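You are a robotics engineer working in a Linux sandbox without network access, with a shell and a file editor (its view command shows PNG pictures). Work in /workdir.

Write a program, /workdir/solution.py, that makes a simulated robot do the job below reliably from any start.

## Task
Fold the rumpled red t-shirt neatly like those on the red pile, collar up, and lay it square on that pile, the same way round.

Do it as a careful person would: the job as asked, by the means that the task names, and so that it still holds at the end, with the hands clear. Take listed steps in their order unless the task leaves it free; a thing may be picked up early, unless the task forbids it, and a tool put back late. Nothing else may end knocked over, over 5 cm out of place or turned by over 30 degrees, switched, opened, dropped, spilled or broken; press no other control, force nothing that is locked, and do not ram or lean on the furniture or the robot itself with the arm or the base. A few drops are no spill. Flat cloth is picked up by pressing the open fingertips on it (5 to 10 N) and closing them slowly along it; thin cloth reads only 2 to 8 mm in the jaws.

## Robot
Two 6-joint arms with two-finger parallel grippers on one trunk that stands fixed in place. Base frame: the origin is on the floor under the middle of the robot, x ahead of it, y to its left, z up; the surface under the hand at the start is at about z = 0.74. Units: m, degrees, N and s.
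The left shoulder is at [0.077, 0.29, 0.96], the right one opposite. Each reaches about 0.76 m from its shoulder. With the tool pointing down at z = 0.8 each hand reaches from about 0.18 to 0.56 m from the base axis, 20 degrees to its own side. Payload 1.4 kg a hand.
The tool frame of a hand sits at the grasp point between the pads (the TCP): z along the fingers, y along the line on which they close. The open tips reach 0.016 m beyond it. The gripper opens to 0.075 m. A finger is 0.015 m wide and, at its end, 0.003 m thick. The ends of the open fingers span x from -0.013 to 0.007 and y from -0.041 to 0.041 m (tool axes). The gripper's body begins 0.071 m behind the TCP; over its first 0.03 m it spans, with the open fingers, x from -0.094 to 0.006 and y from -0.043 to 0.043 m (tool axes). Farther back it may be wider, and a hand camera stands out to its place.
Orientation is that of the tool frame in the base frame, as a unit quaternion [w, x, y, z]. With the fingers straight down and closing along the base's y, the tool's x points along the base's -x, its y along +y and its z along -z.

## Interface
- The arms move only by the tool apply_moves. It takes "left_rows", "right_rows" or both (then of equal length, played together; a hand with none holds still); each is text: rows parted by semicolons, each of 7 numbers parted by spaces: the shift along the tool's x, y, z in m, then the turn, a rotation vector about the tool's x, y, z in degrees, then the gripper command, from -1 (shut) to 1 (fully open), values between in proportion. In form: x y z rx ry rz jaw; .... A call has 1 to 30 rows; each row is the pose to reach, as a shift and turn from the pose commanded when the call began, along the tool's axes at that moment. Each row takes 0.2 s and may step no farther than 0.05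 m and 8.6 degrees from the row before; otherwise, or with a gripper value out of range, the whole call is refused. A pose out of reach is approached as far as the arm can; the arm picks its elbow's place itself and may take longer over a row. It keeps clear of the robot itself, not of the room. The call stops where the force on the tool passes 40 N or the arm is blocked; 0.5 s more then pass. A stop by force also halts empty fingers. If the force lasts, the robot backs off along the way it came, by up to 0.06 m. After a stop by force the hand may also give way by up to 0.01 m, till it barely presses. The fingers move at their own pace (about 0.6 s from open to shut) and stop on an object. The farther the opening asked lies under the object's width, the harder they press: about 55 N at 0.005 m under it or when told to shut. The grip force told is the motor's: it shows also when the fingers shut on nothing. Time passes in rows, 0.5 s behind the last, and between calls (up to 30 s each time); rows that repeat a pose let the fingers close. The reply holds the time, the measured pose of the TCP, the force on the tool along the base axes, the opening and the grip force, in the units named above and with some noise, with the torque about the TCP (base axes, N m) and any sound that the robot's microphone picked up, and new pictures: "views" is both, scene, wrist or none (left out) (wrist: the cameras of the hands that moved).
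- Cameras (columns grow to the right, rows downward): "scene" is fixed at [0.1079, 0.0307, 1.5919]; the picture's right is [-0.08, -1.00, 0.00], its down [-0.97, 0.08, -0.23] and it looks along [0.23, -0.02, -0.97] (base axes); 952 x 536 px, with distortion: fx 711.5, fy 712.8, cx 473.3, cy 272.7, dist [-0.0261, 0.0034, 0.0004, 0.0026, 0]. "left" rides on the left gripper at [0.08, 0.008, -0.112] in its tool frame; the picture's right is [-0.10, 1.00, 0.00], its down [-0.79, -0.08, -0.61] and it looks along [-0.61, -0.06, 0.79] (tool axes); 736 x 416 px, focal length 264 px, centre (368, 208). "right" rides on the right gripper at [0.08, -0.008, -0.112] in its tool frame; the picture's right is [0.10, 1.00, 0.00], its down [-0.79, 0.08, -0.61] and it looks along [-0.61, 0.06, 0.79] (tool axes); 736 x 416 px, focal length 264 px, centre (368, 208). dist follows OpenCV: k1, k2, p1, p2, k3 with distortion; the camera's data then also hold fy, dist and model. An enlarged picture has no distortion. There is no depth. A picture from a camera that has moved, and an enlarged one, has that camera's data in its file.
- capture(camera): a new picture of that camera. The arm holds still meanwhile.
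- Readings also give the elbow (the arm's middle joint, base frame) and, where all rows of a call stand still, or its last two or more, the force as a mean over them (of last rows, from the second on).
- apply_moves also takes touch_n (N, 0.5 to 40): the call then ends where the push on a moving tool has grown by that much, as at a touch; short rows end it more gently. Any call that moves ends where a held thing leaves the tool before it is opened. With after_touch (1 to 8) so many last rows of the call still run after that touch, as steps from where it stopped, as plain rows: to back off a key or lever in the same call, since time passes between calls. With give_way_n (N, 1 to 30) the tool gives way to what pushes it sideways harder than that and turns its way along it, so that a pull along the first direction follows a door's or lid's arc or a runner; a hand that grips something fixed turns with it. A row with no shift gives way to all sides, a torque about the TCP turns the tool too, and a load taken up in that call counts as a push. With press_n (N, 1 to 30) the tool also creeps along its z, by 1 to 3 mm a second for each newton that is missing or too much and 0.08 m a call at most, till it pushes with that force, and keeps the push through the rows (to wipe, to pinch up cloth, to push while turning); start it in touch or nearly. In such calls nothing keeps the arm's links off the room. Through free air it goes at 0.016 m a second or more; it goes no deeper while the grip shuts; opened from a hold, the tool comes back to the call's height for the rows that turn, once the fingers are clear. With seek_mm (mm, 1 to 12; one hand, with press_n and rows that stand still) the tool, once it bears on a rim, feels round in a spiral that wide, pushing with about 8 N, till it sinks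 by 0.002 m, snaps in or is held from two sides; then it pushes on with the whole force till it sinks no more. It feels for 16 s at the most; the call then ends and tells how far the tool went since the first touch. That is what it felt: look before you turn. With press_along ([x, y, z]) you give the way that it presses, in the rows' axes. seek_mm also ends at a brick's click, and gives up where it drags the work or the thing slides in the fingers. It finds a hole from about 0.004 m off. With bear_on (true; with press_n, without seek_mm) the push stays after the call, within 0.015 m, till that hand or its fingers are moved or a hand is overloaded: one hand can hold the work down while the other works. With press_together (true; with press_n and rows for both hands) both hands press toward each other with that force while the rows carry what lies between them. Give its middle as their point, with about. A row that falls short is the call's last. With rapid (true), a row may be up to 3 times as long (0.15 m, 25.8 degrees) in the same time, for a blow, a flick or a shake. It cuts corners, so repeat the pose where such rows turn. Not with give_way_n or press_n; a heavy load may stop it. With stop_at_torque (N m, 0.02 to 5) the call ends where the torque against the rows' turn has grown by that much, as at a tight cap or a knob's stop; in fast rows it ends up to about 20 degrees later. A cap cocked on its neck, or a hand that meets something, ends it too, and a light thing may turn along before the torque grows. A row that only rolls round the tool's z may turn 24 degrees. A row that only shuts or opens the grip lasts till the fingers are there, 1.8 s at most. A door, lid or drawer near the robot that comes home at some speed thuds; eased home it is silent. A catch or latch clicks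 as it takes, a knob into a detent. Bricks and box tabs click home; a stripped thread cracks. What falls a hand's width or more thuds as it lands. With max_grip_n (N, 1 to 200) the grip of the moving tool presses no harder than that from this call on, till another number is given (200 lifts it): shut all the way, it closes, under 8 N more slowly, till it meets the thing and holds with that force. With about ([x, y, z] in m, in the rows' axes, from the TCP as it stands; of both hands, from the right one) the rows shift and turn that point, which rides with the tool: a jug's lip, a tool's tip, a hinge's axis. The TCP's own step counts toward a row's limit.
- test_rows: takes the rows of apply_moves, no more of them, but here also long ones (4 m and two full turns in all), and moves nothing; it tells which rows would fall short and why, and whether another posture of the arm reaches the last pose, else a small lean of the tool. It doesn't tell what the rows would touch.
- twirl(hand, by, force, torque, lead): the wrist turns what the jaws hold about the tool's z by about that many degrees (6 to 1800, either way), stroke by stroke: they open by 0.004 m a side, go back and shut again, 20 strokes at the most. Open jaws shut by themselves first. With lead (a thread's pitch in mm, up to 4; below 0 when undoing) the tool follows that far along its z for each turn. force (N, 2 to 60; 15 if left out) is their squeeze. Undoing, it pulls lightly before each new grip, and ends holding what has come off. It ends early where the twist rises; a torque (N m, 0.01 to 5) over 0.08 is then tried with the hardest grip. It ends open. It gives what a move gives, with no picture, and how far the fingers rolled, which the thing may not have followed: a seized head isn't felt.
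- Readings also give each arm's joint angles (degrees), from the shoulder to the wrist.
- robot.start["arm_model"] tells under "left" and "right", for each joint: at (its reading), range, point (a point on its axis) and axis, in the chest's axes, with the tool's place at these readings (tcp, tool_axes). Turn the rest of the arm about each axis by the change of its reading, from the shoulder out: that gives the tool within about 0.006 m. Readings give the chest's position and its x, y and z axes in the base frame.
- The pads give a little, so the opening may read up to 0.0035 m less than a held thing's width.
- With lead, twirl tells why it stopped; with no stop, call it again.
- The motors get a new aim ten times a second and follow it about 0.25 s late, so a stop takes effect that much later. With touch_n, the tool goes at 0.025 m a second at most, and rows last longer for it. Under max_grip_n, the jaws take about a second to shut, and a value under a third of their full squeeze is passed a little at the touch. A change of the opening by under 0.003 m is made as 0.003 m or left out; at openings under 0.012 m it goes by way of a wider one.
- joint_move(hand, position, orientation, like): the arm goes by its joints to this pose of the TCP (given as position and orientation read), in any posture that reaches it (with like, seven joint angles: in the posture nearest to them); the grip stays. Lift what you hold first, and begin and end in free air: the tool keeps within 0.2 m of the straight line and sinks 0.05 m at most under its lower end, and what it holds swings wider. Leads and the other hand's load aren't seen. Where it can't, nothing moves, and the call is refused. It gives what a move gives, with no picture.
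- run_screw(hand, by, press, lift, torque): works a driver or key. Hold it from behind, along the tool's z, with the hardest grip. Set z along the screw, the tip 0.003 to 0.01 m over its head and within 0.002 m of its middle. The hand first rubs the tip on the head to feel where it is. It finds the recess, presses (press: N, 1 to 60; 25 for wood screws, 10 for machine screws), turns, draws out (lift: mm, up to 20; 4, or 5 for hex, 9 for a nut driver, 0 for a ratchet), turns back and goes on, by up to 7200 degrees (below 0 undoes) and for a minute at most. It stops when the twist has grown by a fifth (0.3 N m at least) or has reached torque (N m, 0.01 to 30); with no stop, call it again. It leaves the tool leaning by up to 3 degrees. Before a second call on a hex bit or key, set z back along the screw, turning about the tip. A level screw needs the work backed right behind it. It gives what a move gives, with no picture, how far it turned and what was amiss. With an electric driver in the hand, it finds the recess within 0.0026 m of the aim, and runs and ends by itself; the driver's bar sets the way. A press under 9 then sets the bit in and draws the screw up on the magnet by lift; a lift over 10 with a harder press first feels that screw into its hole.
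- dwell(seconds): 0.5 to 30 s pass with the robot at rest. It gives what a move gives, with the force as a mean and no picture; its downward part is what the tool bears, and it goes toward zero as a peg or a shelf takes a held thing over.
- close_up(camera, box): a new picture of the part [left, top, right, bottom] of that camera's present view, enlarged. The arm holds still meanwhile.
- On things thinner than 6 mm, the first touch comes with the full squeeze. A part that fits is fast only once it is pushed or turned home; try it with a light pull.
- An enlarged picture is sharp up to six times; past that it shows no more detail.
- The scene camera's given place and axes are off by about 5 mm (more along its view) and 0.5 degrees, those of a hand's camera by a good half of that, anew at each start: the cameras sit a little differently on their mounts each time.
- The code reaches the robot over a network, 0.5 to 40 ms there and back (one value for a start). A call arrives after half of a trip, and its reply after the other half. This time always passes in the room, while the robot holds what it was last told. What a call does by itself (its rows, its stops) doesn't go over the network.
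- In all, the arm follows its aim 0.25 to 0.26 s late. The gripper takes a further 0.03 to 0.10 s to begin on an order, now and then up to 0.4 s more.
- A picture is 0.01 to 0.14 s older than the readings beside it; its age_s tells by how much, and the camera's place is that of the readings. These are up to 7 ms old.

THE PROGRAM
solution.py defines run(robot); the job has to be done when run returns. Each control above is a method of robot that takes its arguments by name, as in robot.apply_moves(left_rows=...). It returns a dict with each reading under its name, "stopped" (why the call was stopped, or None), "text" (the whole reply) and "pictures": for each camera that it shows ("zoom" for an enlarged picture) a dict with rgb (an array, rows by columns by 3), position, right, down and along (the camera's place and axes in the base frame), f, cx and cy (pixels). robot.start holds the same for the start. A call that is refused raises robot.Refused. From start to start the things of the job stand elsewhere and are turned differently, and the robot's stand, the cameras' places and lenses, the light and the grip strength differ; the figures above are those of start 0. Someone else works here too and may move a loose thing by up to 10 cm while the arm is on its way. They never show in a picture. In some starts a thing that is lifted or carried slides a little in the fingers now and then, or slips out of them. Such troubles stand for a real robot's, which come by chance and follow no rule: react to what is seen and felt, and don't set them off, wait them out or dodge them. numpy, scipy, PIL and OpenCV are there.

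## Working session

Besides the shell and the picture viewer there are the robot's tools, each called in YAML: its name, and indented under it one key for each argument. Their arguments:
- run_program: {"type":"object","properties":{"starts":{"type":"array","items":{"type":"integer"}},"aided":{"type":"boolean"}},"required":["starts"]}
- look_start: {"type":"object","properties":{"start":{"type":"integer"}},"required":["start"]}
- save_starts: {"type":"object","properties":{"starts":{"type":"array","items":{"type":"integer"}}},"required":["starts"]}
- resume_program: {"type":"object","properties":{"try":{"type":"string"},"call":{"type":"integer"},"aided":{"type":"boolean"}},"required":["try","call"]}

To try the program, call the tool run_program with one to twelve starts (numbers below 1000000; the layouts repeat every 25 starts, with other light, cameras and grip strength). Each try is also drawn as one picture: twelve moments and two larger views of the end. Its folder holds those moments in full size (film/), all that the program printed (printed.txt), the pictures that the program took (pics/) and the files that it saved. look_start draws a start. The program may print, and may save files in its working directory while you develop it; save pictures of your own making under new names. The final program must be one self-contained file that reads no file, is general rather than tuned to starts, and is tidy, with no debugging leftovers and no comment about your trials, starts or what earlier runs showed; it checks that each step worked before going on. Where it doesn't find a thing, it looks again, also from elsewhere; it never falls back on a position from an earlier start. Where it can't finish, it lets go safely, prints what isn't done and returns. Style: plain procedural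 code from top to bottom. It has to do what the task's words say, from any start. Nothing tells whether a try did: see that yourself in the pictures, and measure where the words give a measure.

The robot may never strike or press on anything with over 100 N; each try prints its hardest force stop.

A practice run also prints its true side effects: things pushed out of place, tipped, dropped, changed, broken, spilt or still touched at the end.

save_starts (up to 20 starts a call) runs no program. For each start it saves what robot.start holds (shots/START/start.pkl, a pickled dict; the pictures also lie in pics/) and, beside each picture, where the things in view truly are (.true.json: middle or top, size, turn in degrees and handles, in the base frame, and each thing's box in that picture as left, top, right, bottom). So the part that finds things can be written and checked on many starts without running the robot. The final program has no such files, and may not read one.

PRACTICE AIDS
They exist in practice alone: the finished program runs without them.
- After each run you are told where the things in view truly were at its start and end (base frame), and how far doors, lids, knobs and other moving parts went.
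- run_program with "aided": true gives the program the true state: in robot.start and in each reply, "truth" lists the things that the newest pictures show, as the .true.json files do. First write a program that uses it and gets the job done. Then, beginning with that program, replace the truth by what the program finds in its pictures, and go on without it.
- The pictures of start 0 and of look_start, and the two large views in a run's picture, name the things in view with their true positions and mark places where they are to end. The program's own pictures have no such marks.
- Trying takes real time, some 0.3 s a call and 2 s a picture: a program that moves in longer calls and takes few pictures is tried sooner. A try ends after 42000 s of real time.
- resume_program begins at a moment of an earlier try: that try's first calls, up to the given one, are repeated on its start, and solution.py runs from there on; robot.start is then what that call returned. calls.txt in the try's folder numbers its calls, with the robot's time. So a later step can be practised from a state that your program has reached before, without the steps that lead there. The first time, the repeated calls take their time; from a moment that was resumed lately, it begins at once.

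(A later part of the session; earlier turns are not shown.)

View /workdir/pics/a.png

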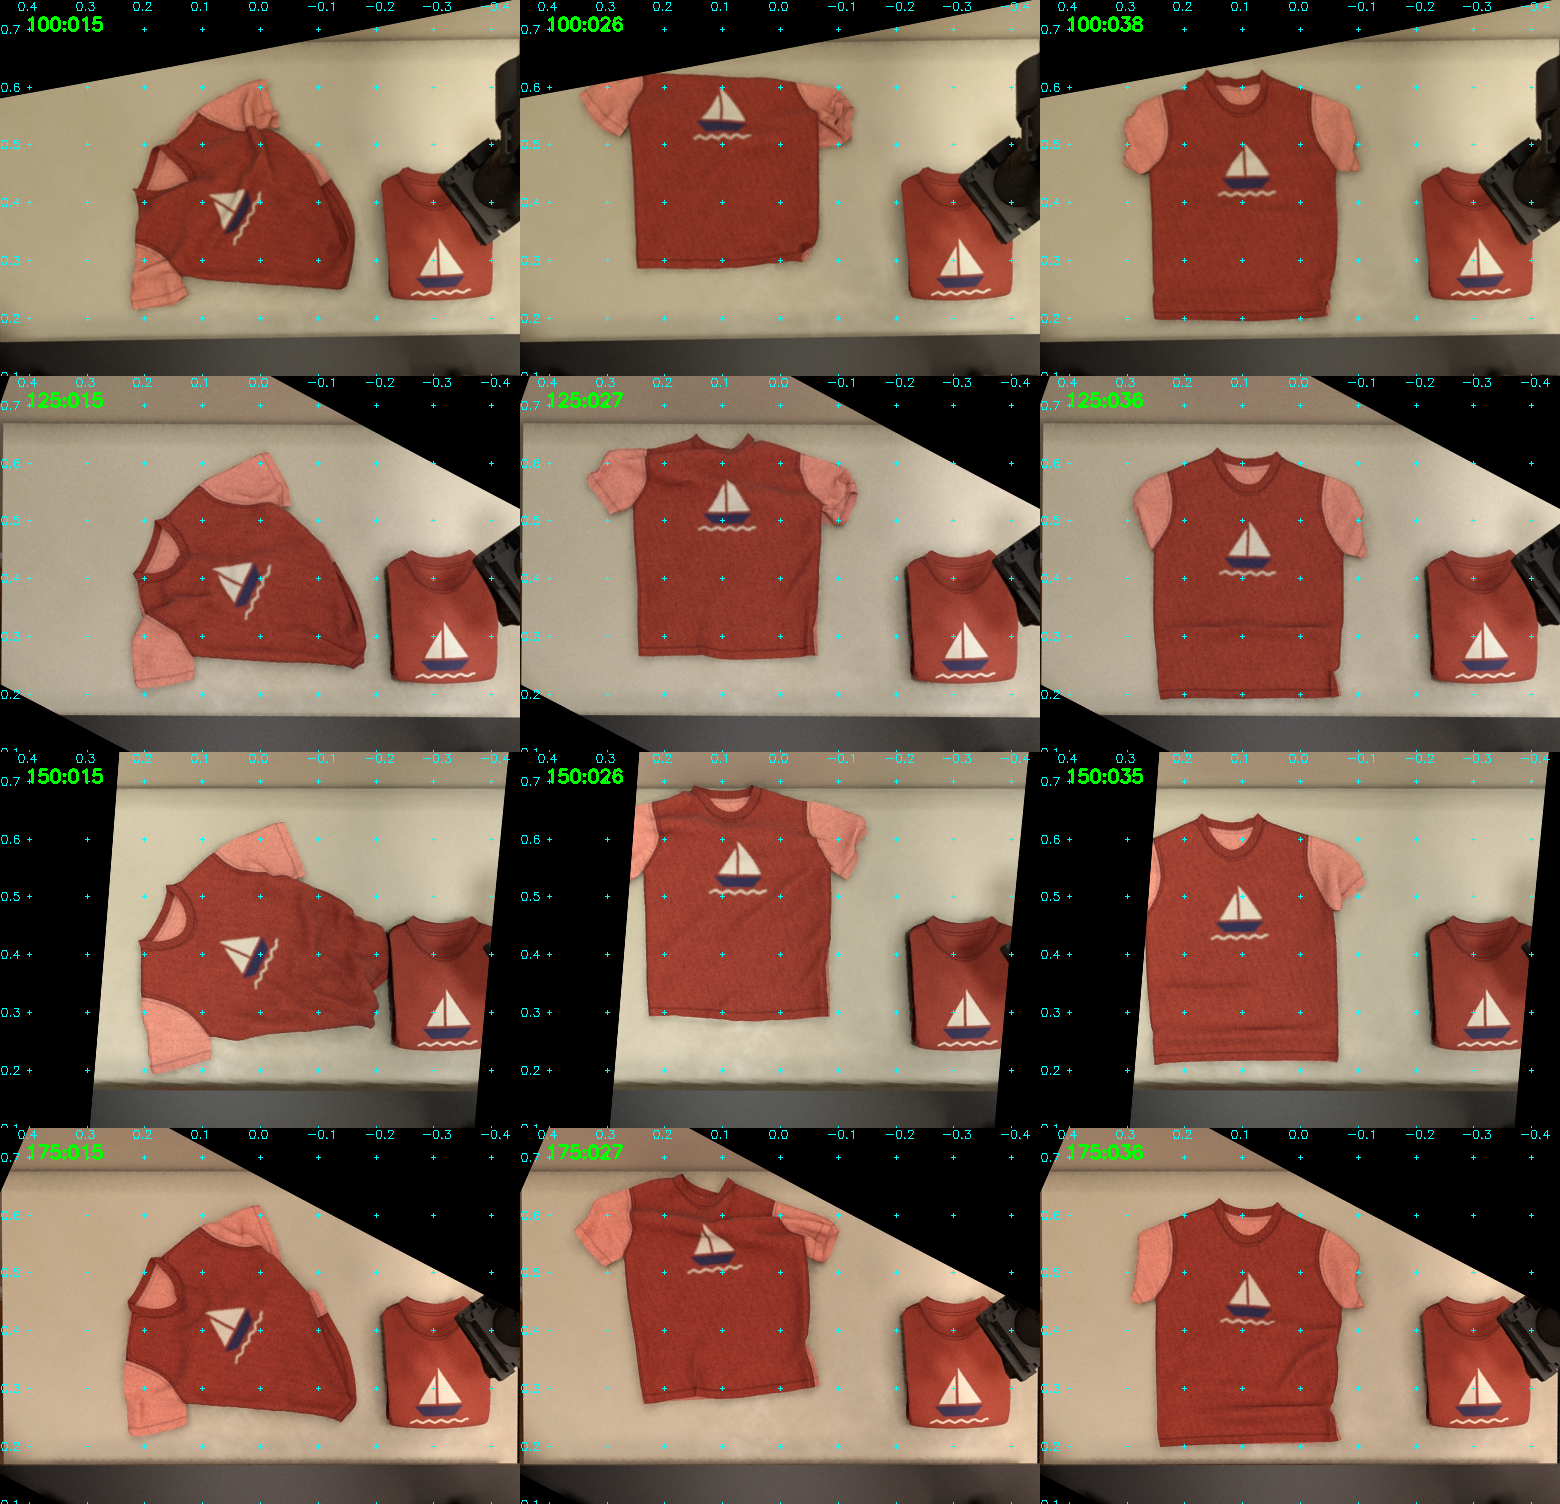

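```bash
cd /workdir; ls; ls dev runs; cat dev/motion.py
```

```text
dev
pics
runs
shots
solution.py
start0
dev:
__pycache__
dry.py
last.sh
lib.py
motion.py
sheet.py
u.py
z.py

runs:
002_start1
004_start0
005_start0
006_start0
006_start100
006_start125
006_start25
006_start50
006_start75
007_start0
008_start0
008_start100
008_start125
008_start150
008_start175
008_start25
008_start50
008_start75
009_start0
009_start25
009_start50
009_start75
010_start0
010_start25
010_start50
010_start75
011_start0
011_start25
011_start50
011_start75
012_start50
013_start50
014_start50
015_start0
015_start25
015_start50
015_start75
016_start25
017_start50
018_start50
019_start50
020_start50
021_start50
022_start100
022_start125
022_start150
022_start175
import numpy as np, time, os, re, builtins
from scipy.spatial.transform import Rotation

HANDS = ("left", "right")
SIDE = {"left": 1, "right": -1}
BASE = {"left": np.array([0.06, 0.3, 0.96]), "right": np.array([0.06, -0.3, 0.96])}
JOINT_LOW = np.array([-148, -88, 20, -88, 2, -118])
JOINT_HIGH = np.array([173, 118, 175, 88, 178, 118])
TIP = 0.017
TABLE = 0.74
state = {}

def print(*a):
    with open('log.txt','a') as f: builtins.print(*a,file=f)
def which(): return int(re.search(r'start(\d+)',os.getcwd()).group(1))

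def unit(v):
    v = np.asarray(v, float)
    return v / (np.linalg.norm(v, axis=-1, keepdims=True) + 1e-12)

def way(angle):
    return np.stack([np.cos(np.radians(angle)), np.sin(np.radians(angle))], -1)

def heading(v):
    v = np.asarray(v)
    return np.degrees(np.arctan2(v[..., 1], v[..., 0]))

def wrap(angle, period=360):
    return (angle + period / 2) % period - period / 2

def tool_axes(poses):
    """A pose is: fingertip x, y, z, yaw, lean toward x, lean toward y, opening."""
    a = np.radians(np.atleast_2d(poses)[:, 3:6])
    zero = np.zeros(len(a))
    turn = Rotation.from_rotvec(np.c_[a[:, 2], -a[:, 1], zero]) * Rotation.from_rotvec(np.c_[zero, zero, a[:, 0]])
    return turn.as_matrix() * [-1, 1, -1]

def arm_shape(hand, poses):
    """Room left in the joints (as a length), and balls that cover hand and arm."""
    poses = np.atleast_2d(poses)
    axes, tip, up = tool_axes(poses), poses[:, :3], np.array([0, 0, 1.0])
    wrist = tip - axes @ [0.044, 0, 0.1665 + TIP]
    out = unit((wrist - BASE[hand]) * [1, 1, 0])
    across = np.cross(up, out)
    pitch = np.arctan2((axes[:, :, 2] * out).sum(1), axes[:, 2, 2]) % (2 * np.pi)
    link = out * np.sin(pitch)[:, None] + up * np.cos(pitch)[:, None]
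    motor = np.cross(link, across)
    shoulder, knuckle = BASE[hand] + 0.02 * out, wrist - 0.0738 * link
    span = np.linalg.norm(knuckle - shoulder, axis=1)
    bend = np.arccos(np.clip((span**2 - 0.264**2 - 0.2522**2) / (2 * 0.264 * 0.2522), -1, 1))
    raised = np.arctan2(((knuckle - shoulder) * out).sum(1), knuckle[:, 2] - shoulder[:, 2])
    raised -= np.arctan2(0.2522 * np.sin(bend), 0.264 + 0.2522 * np.cos(bend))
    elbow = shoulder + 0.264 * (out * np.sin(raised)[:, None] + up * np.cos(raised)[:, None])
    roll = np.arctan2(-(axes[:, :, 1] * motor).sum(1), -(axes[:, :, 0] * motor).sum(1))
    joints = np.degrees(np.c_[-SIDE[hand] * np.arctan2(out[:, 1], out[:, 0]), raised, bend + 0.24,
                              pitch - raised - bend - 0.24, np.arccos((axes[:, :, 2] * across).sum(1)), roll])
    slack = np.minimum(np.minimum(joints - JOINT_LOW, JOINT_HIGH - joints).min(1) / 500, 0.512 - span)
    balls = [tip + axes @ p for p in ([0, 0, -0.015], [-0.02, 0, -0.06], [-0.044, 0, -0.105], [0.08, 0, -0.133])]
    balls += [wrist, wrist + 0.062 * motor] + [knuckle + k * (elbow - knuckle) for k in (0, 0.33, 0.66, 1)]
    balls += [(elbow + shoulder) / 2]
    return slack, np.stack(balls, 1)

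RADII = np.array([0.015, 0.035, 0.06, 0.025, 0.04, 0.04, 0.05, 0.045, 0.055, 0.065, 0.05])

def clearance(hand, poses):
    """How far each pose is from a joint's end, the wall, the table and the robot's own body."""
    slack, balls = arm_shape(hand, poses)
    normal, offset = state["wall"]
    wall = offset - balls[..., :2] @ normal - RADII - 0.015
    plate = np.linalg.norm(np.maximum(np.abs(balls) - [0.163, 0.42, 0.85], 0), axis=-1) - RADII
    table = balls[:, 2:, 2] - TABLE - RADII[2:] * 0.8
    post = balls[:, :6] - BASE[hand]
    post[..., 2] = np.maximum(post[..., 2] - 0.2, 0)
    post = np.linalg.norm(post, axis=-1) - RADII[:6] - 0.055
    return np.minimum(slack, np.concatenate([wall, plate, table, post], 1).min(1))

def arms_apart(left, right):
    a, b = arm_shape("left", left)[1], arm_shape("right", right)[1]
    return (np.linalg.norm(a[:, :, None] - b[:, None], axis=-1) - RADII - RADII[:, None]).min((1, 2))

LEANS = np.arange(-60, 96, 5.0)

def leaned(hand, poses, level=False, want=0.012):
    """The poses with the least further lean that makes them reachable, and their clearance."""
    poses = np.atleast_2d(np.asarray(poses, float))
    toward = way(poses[:, 3]) if level else unit(poses[:, :2] - BASE[hand][:2])
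    tries = np.repeat(poses[:, None], len(LEANS), 1)
    tries[..., 4:6] += LEANS[:, None] * toward[:, None]
    room = clearance(hand, tries.reshape(-1, 7)).reshape(len(poses), -1)
    best = np.argmax(np.minimum(room, want) - np.abs(LEANS) * 2e-5, 1)
    every = np.arange(len(poses))
    return tries[every, best], room[every, best]

def measured(hand):
    reply = state["reply"]
    axes = Rotation.from_quat(np.roll(reply[hand + "_orientation"], -1)).as_matrix()
    lean = unit(axes[:2, 2]) * np.degrees(np.arccos(np.clip(-axes[2, 2], -1, 1)))
    pose = np.r_[reply[hand + "_position"] + TIP * axes[:, 2], 0, lean, reply[hand + "_width"]]
    rest = tool_axes(pose)[0].T @ axes
    pose[3] = -heading(rest[:, 0])
    return pose

def log(tag=''):
    r=state['reply']; s=f"[{time.time()-state['t0']:.0f}] t={r['time_s']} {tag} "
    for h in HANDS:
        if h[0] not in tag: continue
        p=measured(h)
        s+=f"| {p[:3].round(3)} {p[3:6].round()} e={((p-state[h])[:3]*1000).round()} F={r[h+'_contact_force']} w={r[h+'_width']} "
    extra=[l for l in r['text'].split('\n') if l and not l.startswith(('time_s','left_','right_','chest','left joints','right joints'))]
    print(s, extra or '')

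def play(paths):
    for first in range(0, len(next(iter(paths.values()))), 30):
        rows = {}
        for hand, path in paths.items():
            part = np.vstack([state[hand], path[first:first + 30]])
            axes = tool_axes(part)
            tcp = part[:, :3] - TIP * axes[:, :, 2]
            turn = np.degrees(Rotation.from_matrix(axes[0].T @ axes).as_rotvec())
            table = np.c_[(tcp - tcp[0]) @ axes[0], turn, np.clip(part[:, 6] / 0.0375 - 1, -1, 1)]
            rows[hand + "_rows"] = ";".join(" ".join(f"{v:.5f}" for v in row) for row in table[1:])
            state[hand] = part[-1]
        reply = state["reply"] = state["robot"].apply_moves(**rows)
        log(''.join(h[0] for h in paths))
        if reply["stopped"] or "out of reach" in reply["text"]:
            for hand in paths:
                state[hand][:6] = measured(hand)[:6]
            snap()
            raise SystemExit

def move(*legs):
    """Each leg maps hands to their next poses, and may give the least number of "rows"."""
    hands = [hand for hand in HANDS if any(hand in leg for leg in legs)]
    paths = {hand: [state[hand]] for hand in hands}
    for leg in legs:
        steps = {hand: np.asarray(leg.get(hand, paths[hand][-1])) - paths[hand][-1] for hand in hands}
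        count = max(max(np.linalg.norm(s[:3]) / leg.get("step", 0.044), np.linalg.norm(s[3:6]) / 7.5) for s in steps.values())
        count = max(leg.get("rows", 1), int(np.ceil(count)))
        for hand in hands:
            line = paths[hand][-1] + np.outer(np.arange(1, count + 1) / count, steps[hand])
            line, room = leaned(hand, line, want=0.004)
            if room.min()<0: print('  !! tight',hand,line[room.argmin()].round(3),room.min().round(3))
            paths[hand] += list(line)
    turns = [Rotation.from_matrix(tool_axes(paths[hand])) for hand in hands]
    parts = (np.degrees(np.max([(t[:-1].inv() * t[1:]).magnitude() for t in turns], 0)) // 8.3 + 1).astype(int)
    times = np.concatenate([k + np.arange(1, n + 1) / n for k, n in enumerate(parts)])
    paths={hand: np.stack([np.interp(times, np.arange(len(path)), c) for c in np.array(path).T], 1) for hand, path in paths.items()}
    gap=arms_apart(*[paths.get(h,np.tile(state[h],(len(times),1))) for h in HANDS]).min()
    if gap<0.01: print('  !! arms',gap.round(3))
    play(paths)

def aloft(hand, xy, height, yaw, width=0.0, level=False):
    return leaned(hand, [*xy, TABLE + height, yaw, 0, 0, width], level)[0][0]

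def shifted(pose, by=(0, 0, 0), width=None):
    return np.r_[pose[:3] + by, pose[3:6], pose[6] if width is None else width]

PARK = {"left": np.array([0.2, 0.56, 0.98, 30, 0, 0, 0.04]), "right": np.array([0.27, -0.4, 1.03, -20, 30, -10, 0.04])}

def init(robot, wall=((1, 0), 0.665)):
    state.update(robot=robot, reply=robot.start, t0=time.time(), wall=(np.array(wall[0],float), wall[1]))
    if 'left_position' not in state['reply']: state['reply']=robot.dwell(seconds=0.5)
    for h in HANDS:
        state[h]=measured(h)
        if state['reply'][h+'_grasp_force']>5: state[h][6]=0

def snap(c='scene'):
    r=state['robot'].capture(camera=c)
    for t in r.get('truth',[]):
        if t['name']=='red t-shirt' and c=='scene':
            print('   truth',{k:t[k] for k in ('own_corners','neck','lies_open','top_z','size') if k in t})
            return np.array(t['own_corners'])[:,:2],np.array(t['neck'])[:2],np.array(t['centre'])[:2]

def touch(goals, before=(), force=9):
    """Brings the open fingertips down at the goals till they press on what lies there."""
    move(*before, *[{h: shifted(p, (0, 0, dz)) for h, p in goals.items()} for dz in (0.055, 0.013, -0.002)])
    for _ in range(5):
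        push = {h: state["reply"][h + "_contact_force"][2] for h in goals}
        lag = {h: measured(h)[2] - state[h][2] for h in goals}
        short = [h for h in goals if push[h] + 1500 * lag[h] < force]
        if not short:
            break
        move({h: shifted(state[h], (0, 0, -0.003)) for h in short})

def shut(hands):
    ends = {h: shifted(state[h], [*(-0.002 * way(state[h][3])), -0.001], 0) for h in hands}
    move(ends, ends, {h: shifted(p, (0, 0, 0.002)) for h, p in ends.items()})

def pinch(goals, before=()):
    touch(goals, before); shut(goals)

def up(*hs, dz=0.044, width=None): return {h: shifted(state[h], (0, 0, dz), width) for h in hs or HANDS}

def release(hands, after=(), width=0.035):
    move(up(*hands, dz=0.003, width=width), up(*hands, dz=0.006, width=width), up(*hands, dz=0.05, width=width), *after)

def pair(x, z, d, y, yl, yr, dx=0, dz=0, level=False, **k):
    return dict(left=aloft('left', [x+dx, y+d/2], z+dz, yl, 0, level), right=aloft('right', [x, y-d/2], z, yr, 0, level), **k)

def fold(h,src,dst,yaw,w=0.03,apex=0.42,end=0.018,pull=None,before=(),after=(),lean=0):
    src=np.array(src,float); dst=np.array(dst,float)
    for k in range(3):
        pinch({h:aloft(h,src,0,yaw,w,True)},before); before=[up(h,dz=0.02,width=w)]
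        if state['reply'][h+'_width']>0.0012: break
        src=src+0.008*unit(dst-src)
    legs=[]
    if pull is not None: src=np.array(pull,float); legs=[{h:aloft(h,src,0.025,yaw)}]
    L=np.linalg.norm(dst-src); u=unit(src-dst)
    def P(k,z,l):
        p=np.r_[src+(dst-src)*k,TABLE+z,yaw,u*l*lean,0]; return {h:leaned(h,p)[0][0],'step':0.035}
    move(*legs,P(0.4,apex*L,0.4),P(0.6,apex*L,0.6),P(1,end,1))
    release([h],after,0.022)
WAIT={'left':lambda y=0:aloft('left',[0.25,0.45],0.15,y,0.03),'right':lambda y=0:aloft('right',[0.3,-0.33],0.17,y,0.03)}
def duo(c,ang,d,z,off,dz=0,**k):
    "hands about centre c; ang: heading from right hand to left hand; off: yaw less ang"
    return dict({h:aloft(h,np.array(c)+SIDE[h]*d/2*way(ang),z+SIDE[h]*dz/2,ang+off[h]) for h in HANDS},**k)
def grip():
    v=state['left'][:2]-state['right'][:2]; a=heading(v)
    return (state['left'][:2]+state['right'][:2])/2,a,np.linalg.norm(v),{h:state[h][3]-a for h in HANDS}

TURNS = np.arange(-45, 46, 15.0)
DISC = np.array([(x, y) for x in range(-80, 81, 10) for y in range(-80, 81, 10) if np.hypot(x, y) < 87], float)

def options(hand, tip, yaws, width, level, like):
    """The best postures of a hand at a fingertip place, with their costs and clearances."""
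    turns = np.tile(TURNS, len(yaws))
    yaws = np.repeat(yaws, len(TURNS)) + turns
    leans = np.arange(-35, 41, 5.0)[None, :, None] * way(yaws)[:, None] if level else np.tile(DISC, (len(yaws), 1, 1))
    poses = np.zeros((*leans.shape[:2], 7))
    poses[..., :3], poses[..., 3], poses[..., 4:6], poses[..., 6] = tip, yaws[:, None], leans, width
    cost = (turns[:, None] / 20) ** 2 + ((leans - like) ** 2).sum(-1) / 35**2
    poses = poses.reshape(-1, 7)
    room = clearance(hand, poses)
    cost = cost.ravel() + np.maximum(0.015 - room, 0) * 1500
    best = np.argsort(cost)[:70]
    return poses[best], cost[best], room[best]

def stance(tips, yaws, width=0.0, level=False, like=None):
    """Postures for the hands at these fingertip places, near one of the yaws each, and their clearance."""
    found = {h: options(h, tips[h], np.atleast_1d(yaws[h]), width, level, like[h] if like else 0) for h in tips}
    if len(found) == 1:
        return {h: f[0][0] for h, f in found.items()}, min(f[2][0] for f in found.values())
    (left, left_cost, left_room), (right, right_cost, right_room) = found["left"], found["right"]
    a, b = arm_shape("left", left)[1], arm_shape("right", right)[1]
    gap = np.linalg.norm(a[:, None, :, None] - b[None, :, None], axis=-1) - RADII - RADII[:, None]
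    gap = gap.min((2, 3))
    i, j = np.unravel_index(np.argmin(left_cost[:, None] + right_cost + np.maximum(0.02 - gap, 0) * 1500), gap.shape)
    return {"left": left[i], "right": right[j]}, min(left_room[i], right_room[j], gap[i, j])

def duo(c,ang,d,z,off,dz=0,like=None,**k):
    P,room=stance({h:[*(np.array(c)+SIDE[h]*d/2*way(ang)),TABLE+z+SIDE[h]*dz/2] for h in HANDS},{h:ang+off[h] for h in HANDS},like=like)
    if room<0.005: print('  !! duo',c,z,room)
    return dict(P,**k)
def two(pl,pr,yl,yr,w=0.03,z=0):
    P,room=stance(dict(left=[*pl,TABLE+z],right=[*pr,TABLE+z]),dict(left=yl,right=yr),w,True)
    print('  !! two' if room<0.005 else '  two',{h:p[3:6].round() for h,p in P.items()},room)
    return P
def touch(goals, before=(), force=9):
    """Brings the open fingertips down at the goals till they press on what lies there."""
    above = lambda dz: {h: shifted(p, (0, 0, dz)) for h, p in goals.items()}
    move(*before, above(0.06), above(0.02), dict(above(-0.001), step=0.0055))
    for _ in range(5):
        push = {h: state["reply"][h + "_contact_force"][2] for h in goals}
        lag = {h: measured(h)[2] - state[h][2] for h in goals}
        short = [h for h in goals if push[h] + 1500 * lag[h] < force]
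        if not short:
            break
        move({h: shifted(state[h], (0, 0, -0.003)) for h in short})

def span(): return np.linalg.norm((measured('left')-measured('right'))[:3])
def tauten(most):
    while True:
        v=(state['left']-state['right'])[:3]; d=np.linalg.norm(v)
        print('   span',round(d,3),round(span(),3))
        if d-span()>0.009 or d>most: return span()
        move({h:shifted(state[h],SIDE[h]*0.01*unit(v)) for h in HANDS})

def pinch(goals, before=()):
    for k in range(3):
        touch(goals, before); shut(goals)
        goals={h:g for h,g in goals.items() if state['reply'][h+'_width']<0.0012}
        if not goals: return
        before=[up(*goals,dz=0.02)]
        goals={h:shifted(g,0.01*unit((state['left']+state['right']-2*g)[:3]*[1,1,0])) for h,g in goals.items()}
    snap(); raise SystemExit
```

```bash
cd /workdir; cat solution.py; cat dev/u.py dev/sheet.py dev/z.py dev/last.sh dev/dry.py
```

```text
import sys; sys.path.insert(0,'/workdir/dev')
from motion import *
from motion import print
DRY=[[[0.29,-0.205],[0.295,-0.135],[0.426,-0.046],[0.252,0.055],[0.386,0.046],[0.35,-0.05]],
[[0.344,-0.121],[0.418,-0.14],[0.606,-0.03],[0.214,0.2],[0.466,0.179],[0.4,0.02]],
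[[0.25,0.241],[0.25,-0.034],[0.53,-0.106],[0.53,0.339],[0.40,0.11],[0.42,0.11]]]
def run(robot):
    init(robot); v=which()//25%4
    hem=np.array([0.297,-0.046])
    move(dict(left=aloft('left',[0.3,0.3],0.03,0,0),right=aloft('right',[0.3,-0.3],0.15,55,0)),dict(right=aloft('right',[0.3,-0.3],0.12,55,0),rows=3)); snap('left'); snap('right')
    robot.close_up(camera='scene',box=[250,100,700,353])
    pinch(dict(right=aloft('right',hem,0.003,55,0.03,True)),[dict(left=aloft('left',[0.27,0.3],0.15,0,0.03),right=aloft('right',hem,0.15,55,0.03))])
    move(dict(right=aloft('right',hem-[0,0.02],0.088,55)),dict(right=aloft('right',[0.30,-0.24],0.103,15)))
    c,n,m=snap()
    cuff=c[3]+[0.025,-0.028]
    pinch(dict(left=aloft('left',cuff,0,0,0.03,True)))
    d=0.38; k=(0.02,-10,10)
    move(up('left',dz=0.088),pair(0.42,0.35,0.35,*k),pair(0.595,0.40,d,*k,dz=0.04),pair(0.55,0.32,d,*k,dz=0.04),pair(0.37,0.125,d,*k,dz=0.02),pair(0.27,0.04,d,*k,dx=-0.02,dz=-0.02))
    W=[dict(left=WAIT['left'](),right=aloft('right',[0.3,-0.33],0.17,30,0.035))]
    release(HANDS,W); c,n,m=snap()
    pr=c[2]+0.033*unit(m-c[2]); pl=c[3]+0.033*unit(m-c[3]); pl[0]=max(pl[0],0.235)
    pinch(two(pl,pr,30,35,0.035))
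    c,a,d,off=grip(); y=0.1
    D=lambda x,z,**k: duo([x,y],90,d,z,off,**k)
    move(up(),duo(c+[0,0.02],120,d,0.22,off),D(0.3,0.37)); d=tauten(0.45)
    x0=0.26
    move(D(x0-0.02,0.34),D(x0+0.01,0.29),D(x0+0.24,0.09),D(x0+0.32,0.02))
    release(HANDS,W); c,n,m=snap()
    b=unit(c[0]-c[1]); a=np.array([b[1],-b[0]]); ins=[0.018,0.025][v%2]
    pinch(two(c[0]+ins*a-0.004*b,c[1]+ins*a+0.004*b,heading(a),heading(a),0.045))
    c,a,d,off=grip()
    move(up(),D(0.45,0.26),D(0.56,0.45)); d=tauten(0.30)
    move(D(0.62,0.43),D(0.60,0.39),D(0.41,0.20),D(0.27,0.05),D(0.22,0.012))
    release(HANDS,W,0.03); c,n,m=snap()
import numpy as np, cv2, json, pickle, glob, os
def load(path):
    d=json.load(open(path[:-4]+'.json'))
    for k in ('position','right','down','along','dist'):
        if k in d: d[k]=np.array(d[k],float)
    d['rgb']=cv2.imread(path)[:,:,::-1].copy()
    return d
def start(s): return pickle.load(open(f'/workdir/shots/{s}/start.pkl','rb'))
def proj(c,P):
    P=np.asarray(P,float)-c['position']
    z=np.maximum(P@c['along'],1e-3);x=P@c['right']/z;y=P@c['down']/z
    if 'dist' in c:
        k1,k2,p1,p2,k3=c['dist'];r=x*x+y*y;g=1+k1*r+k2*r*r+k3*r**3
        x,y=x*g+2*p1*x*y+p2*(r+2*x*x),y*g+p1*(r+2*y*y)+2*p2*x*y
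    return np.stack([c['f']*x+c['cx'],c.get('fy',c['f'])*y+c['cy']],-1)
def top(c,z=0.74,x=(0,0.95),y=(-0.7,0.7),res=0.002,grid=True):
    X,Y=np.meshgrid(np.arange(x[1],x[0],-res),np.arange(y[1],y[0],-res),indexing='ij')
    uv=proj(c,np.stack([X,Y,X*0+z],-1)).astype(np.float32)
    im=cv2.remap(c['rgb'][:,:,::-1].copy(),uv[...,0],uv[...,1],cv2.INTER_LINEAR)
    if grid:
        for gx in np.arange(np.ceil(x[0]*10),x[1]*10+.01)/10:
            r=int(round((x[1]-gx)/res)); cv2.putText(im,f'{gx:.1f}',(0,r+4),0,0.4,(255,255,0))
            for gy in np.arange(np.ceil(y[0]*10),y[1]*10+.01)/10:
                q=int(round((y[1]-gy)/res)); cv2.drawMarker(im,(q,r),(255,255,0),0,5)
                cv2.putText(im,f'{gy:.1f}',(q-12,10),0,0.4,(255,255,0))
    return im
def tile(ims,n,path):
    h=max(i.shape[0] for i in ims);w=max(i.shape[1] for i in ims)
    ims=[cv2.copyMakeBorder(i,0,h-i.shape[0],0,w-i.shape[1],0) for i in ims]
    while len(ims)%n: ims.append(ims[0]*0)
    cv2.imwrite(path,np.vstack([np.hstack(ims[i:i+n]) for i in range(0,len(ims),n)]))
import sys; sys.path.insert(0,'/workdir/dev')
from u import *
# sheet.py runglob [pattern] [cols] [width] [slice]
runs=sorted(glob.glob(f'/workdir/runs/{sys.argv[1]}'),key=lambda s:(len(s),s))
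pat=sys.argv[2] if len(sys.argv)>2 else '*'
n=int(sys.argv[3]) if len(sys.argv)>3 else 3
W=int(sys.argv[4]) if len(sys.argv)>4 else 600
sl=sys.argv[5] if len(sys.argv)>5 else ':'
ims=[]
for run in runs:
  fs=[f for f in sorted(glob.glob(f'{run}/pics/*{pat.replace("top","scene")}.png')) if not os.path.basename(f).startswith('000')]
  for f in eval(f'fs[{sl}]'):
    if pat=='top': im=top(load(f),x=(0.1,0.75),y=(-0.45,0.45),res=0.9/W)
    else: im=cv2.imread(f); im=cv2.resize(im,(W,int(W*im.shape[0]/im.shape[1])),interpolation=cv2.INTER_AREA)
    cv2.putText(im,run.split('start')[-1]+':'+os.path.basename(f)[:3],(25,30),0,0.6,(0,255,0),2); ims.append(im)
tile(ims,n,'/workdir/pics/a.png')
import sys; sys.path.insert(0,'/workdir/dev')
from u import *
# z.py run x0 x1 y0 y1 res cols slice
a=sys.argv; ims=[]
for run in sorted(glob.glob(f'/workdir/runs/{a[1]}'),key=lambda s:(len(s),s)):
    fs=sorted(glob.glob(f'{run}/pics/*scene.png'))
    for f in eval(f'fs[{a[8]}]'):
        im=top(load(f),x=(float(a[2]),float(a[3])),y=(float(a[4]),float(a[5])),res=float(a[6]),z=float(a[9]) if len(a)>9 else 0.745)
        cv2.putText(im,run.split('/')[-1]+':'+os.path.basename(f)[:3],(25,30),0,0.5,(0,160,0),2); ims.append(im)
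tile(ims,int(a[7]),'/workdir/pics/a.png')
cd /workdir; date; d=$(ls runs | tail -1 | cut -c1-3); for r in runs/${d}_*; do echo $r; grep -v truth $r/log.txt | tail -${1:-20} | cut -c1-${5:-190}; done; python3 dev/sheet.py "${d}_*" top ${2:-3} ${3:-520} ${4:-1:}
import sys,os,json; sys.path.insert(0,'/workdir/dev'); sys.path.insert(0,'/workdir')
s=sys.argv[1] if len(sys.argv)>1 else '0'
os.makedirs('/tmp/dry_start'+s,exist_ok=True); os.chdir('/tmp/dry_start'+s); open('log.txt','w')
import numpy as np, motion as M
from scipy.spatial.transform import Rotation as Rot
import solution
class Robot:
    def __init__(s):
        s.P={h:[M.PARK[h][:3]-M.TIP*M.tool_axes(M.PARK[h])[0][:,2],M.tool_axes(M.PARK[h])[0]] for h in M.HANDS}; s.t=0; s.k=0; s.start=s.rep()
    def rep(s):
        T=getattr(solution,'DRY',[[[0.542,0.241],[0.53,-0.034],[0.271,-0.106],[0.26,0.339],[0.341,0.121],[0.38,0.11]]]); T=T[min(s.k,len(T)-1)]
        r=dict(time_s=round(s.t,1),stopped=None,text='',pictures=dict(left=0,right=0,scene=0,zoom=0),truth=[dict(name='red t-shirt',own_corners=T[:4],neck=T[4],centre=T[5])])
        for h in M.HANDS:
            q=Rot.from_matrix(s.P[h][1]).as_quat()
            r.update({h+'_position':list(s.P[h][0]),h+'_orientation':[q[3],*q[:3]],h+'_width':0.003,h+'_grasp_force':0,h+'_contact_force':[0,0,12]})
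        return r
    def apply_moves(s,**k):
        for h in M.HANDS:
            if h+'_rows' in k:
                p,R=s.P[h]; rows=[np.array(x.split(),float) for x in k[h+'_rows'].split(';')]
                for v in rows:
                    new=[p+R@v[:3],R@Rot.from_rotvec(np.radians(v[3:6])).as_matrix()]
                    assert np.linalg.norm(new[0]-s.P[h][0])<0.05 and np.degrees(Rot.from_matrix(new[1].T@s.P[h][1]).magnitude())<8.6
                    s.P[h]=new
        s.t+=0.2*len(rows)+0.5; return s.rep()
    def capture(s,**k):
        r=s.rep(); s.k+=k['camera']=='scene'; return r
    close_up=capture
r=Robot(); solution.run(r); print('dry time',round(r.t,1)); os.system("grep '!!' log.txt" if len(sys.argv)<3 else "cat log.txt")
```

```bash
cd /workdir; python3 dev/sheet.py '022_*' top 4 480 ':' ; cp pics/a.png pics/b.png; cat runs/022_start100/log.txt | cut -c1-220 | tail -12; cat runs/022_start100/calls.txt | tail -5; cat runs/018_start50/solution.py; cat runs/021_start50/solution.py
```

```text
[1449] t=44.5 lr | [0.302 0.237 0.741] [ 3. -0. -0.] e=[-2. -1.  2.] F=[0.2, 0.9, 6.2] w=0.0461 | [ 0.317 -0.026  0.744] [ 4. -0.  0.] e=[-1.  1.  5.] F=[0.5, 0.2, 10.4] w=0.0451  
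[1471] t=45.2 l | [0.302 0.237 0.74 ] [ 3. -1. -0.] e=[-2. -1.  4.] F=[-2.0, 1.1, 13.8] w=0.0461  
[1509] t=46.4 lr | [0.3   0.231 0.74 ] [ 4. -1. -2.] e=[-1. -7.  3.] F=[3.2, -1.5, 8.4] w=0.0023 | [ 0.316 -0.021  0.744] [ 3. -0.  2.] e=[-1.  6.  4.] F=[1.8, 2.3, 6.7] w=0.0059  
[1615] t=50.2 lr | [0.559 0.23  1.188] [-0. 59. -0.] e=[-1. -2. -2.] F=[7.5, -1.9, 6.8] w=0.0022 | [ 0.558 -0.033  1.188] [-0. 59. 30.] e=[-2. -0. -2.] F=[-5.8, -2.6, -5.1] w=0.0034  
   span 0.265 0.264
[1635] t=50.9 lr | [0.559 0.237 1.188] [-0. 59. -1.] e=[-1. -5. -2.] F=[-0.6, -1.3, -2.1] w=0.0022 | [ 0.559 -0.04   1.189] [ 0. 59. 30.] e=[-1.  3. -1.] F=[9.0, 6.1, 6.9] w=0.0034  
   span 0.285 0.277
[1652] t=51.7 lr | [0.559 0.243 1.188] [-1. 59. -3.] e=[ -1. -10.  -2.] F=[4.1, -4.2, 3.8] w=0.0022 | [ 0.558 -0.046  1.191] [ 1. 59. 32.] e=[-2.  7.  1.] F=[9.2, 7.5, 7.0] w=0.0034  
   span 0.305 0.289
[1790] t=56.9 lr | [0.222 0.238 0.753] [  0. -10.  -2.] e=[ 2. -6.  1.] F=[-1.1, -1.1, 2.8] w=0.0022 | [ 0.224 -0.034  0.752] [-0. -9.  2.] e=[ 4. 11. -0.] F=[0.7, 2.3, 2.4] w=0.0034  
[1824] t=59.8 lr | [0.248 0.45  0.89 ] [0. 0. 0.] e=[-2.  0.  0.] F=[-3.4, -3.8, -1.1] w=0.0302 | [ 0.3   -0.331  0.909] [30.  0.  0.] e=[-0. -1. -1.] F=[-3.4, -0.1, -2.3] w=0.0334  
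   truth {'own_corners': [[0.199, 0.248, 0.75], [0.211, -0.04, 0.746], [0.512, -0.065, 0.741], [0.525, 0.259, 0.741]], 'neck': [0.608, 0.108, 0.742], 'lies_open': 0.88, 'top_z': 0.767}
27 50.9 s apply_moves
28 51.7 s apply_moves
29 56.9 s apply_moves
30 59.8 s apply_moves
31 59.9 s capture
import sys; sys.path.insert(0,'/workdir/dev')
from motion import *
from motion import print
DRY=[[[0.21,0.23],[0.21,-0.05],[0.5,-0.12],[0.5,0.3],[0.61,0.09],[0.4,0.09]]]
def run(robot):
    init(robot); W=[dict(left=WAIT['left'](),right=WAIT['right'](30))]
    touch(dict(left=aloft('left',[0.538,0.246],0,-45,0.03,True),right=aloft('right',[0.534,-0.043],0,45,0.03,True)))
    snap('left'); snap('right'); shut(HANDS)
    c,a,d,off=grip(); y=0.09; d=0.278
    D=lambda x,z,e=0,**k: duo([x,y],90,d+e,z,off,**k); out=dict(left=[30,0],right=[30,0])
    move(up(),D(0.5,0.25),D(0.58,0.46),D(0.625,0.44,rows=3));  snap('left'); snap('right')
    move(D(0.61,0.41),D(0.42,0.21),D(0.27,0.05),D(0.215,0.012))
    release(HANDS,W,0.025); c,n,m=snap()
    hm=(c[0]+c[1])/2; a=unit(n-hm); b=np.array([a[1],-a[0]])
    ps=np.array([0.585,n[1]-0.09]); ph=hm+0.09*unit(c[1]-c[0]); ph[0]=0.228
    pinch(two(ps,ph,-10,-10))
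    c,a,d,off=grip(); d+=0.005; A=55; C=np.array([0.34,0.12]); N=way(A-90)
    D=lambda q,z,e=0,**k: duo(C+q*N,A,d+e,z,off,**k)
    move(up(),duo(c+[0,0.07],20,d,0.17,off),D(0.19,0.35),D(0.19,0.35,rows=2))
    move(D(0.11,0.245,step=0.035),D(-0.025,0.175,step=0.035),D(0.0,0.16),D(0.15,0.035,step=0.035),D(0.185,0.018))
    ps=state['left'][:2]
    release(HANDS,W,0.025); c,n,m=snap()
    mid=ps-0.2*way(A)-0.088*N
    pinch(two(mid-0.068*N,mid+0.068*N,A-90,[A+90,A-90],0.03,0.003))
    c,a,d,off=grip(); y=-0.297
    move(up(),duo(c,a-15,d,0.2,off),duo([0.43,-0.05],105,d,0.3,off),duo([0.45,y],90,d,0.3,off),duo([0.46,y],90,d,0.29,off,rows=3)); snap()
    move(duo([0.44,y],90,d,0.26,off),duo([0.26,y],90,d,0.085,off,step=0.035),duo([0.225,y],90,d,0.062,off))
    release(HANDS,[duo([0.3,y],90,0.3,0.2,off),PARK],0.02); snap()
import sys; sys.path.insert(0,'/workdir/dev')
from motion import *
from motion import print
def run(robot):
    init(robot); A=53; N=way(A-90)
    mid=np.array([0.445,0.07])
    touch(two(mid-0.068*N,mid+0.068*N,[A,A-180],[A],0.055,0.005)); snap('left'); snap('right'); shut(HANDS)
    c,a,d,off=grip(); y=-0.297; d-=0.004
    move(up(),duo(c,a-15,d,0.2,off),duo([0.43,-0.05],105,d,0.3,off),duo([0.45,y],90,d,0.3,off),duo([0.46,y],90,d,0.29,off,rows=3)); snap('left')
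    move(duo([0.42,y],90,d,0.25,off),duo([0.255,y],90,d,0.085,off,step=0.035),duo([0.225,y],90,d,0.062,off))
    release(HANDS,[duo([0.3,y],90,0.3,0.2,off),dict(left=aloft('left',[0.4,0.1],0.25,-30,0.03),right=aloft('right',[0.3,-0.55],0.25,0,0.03))],0.03); snap()
```

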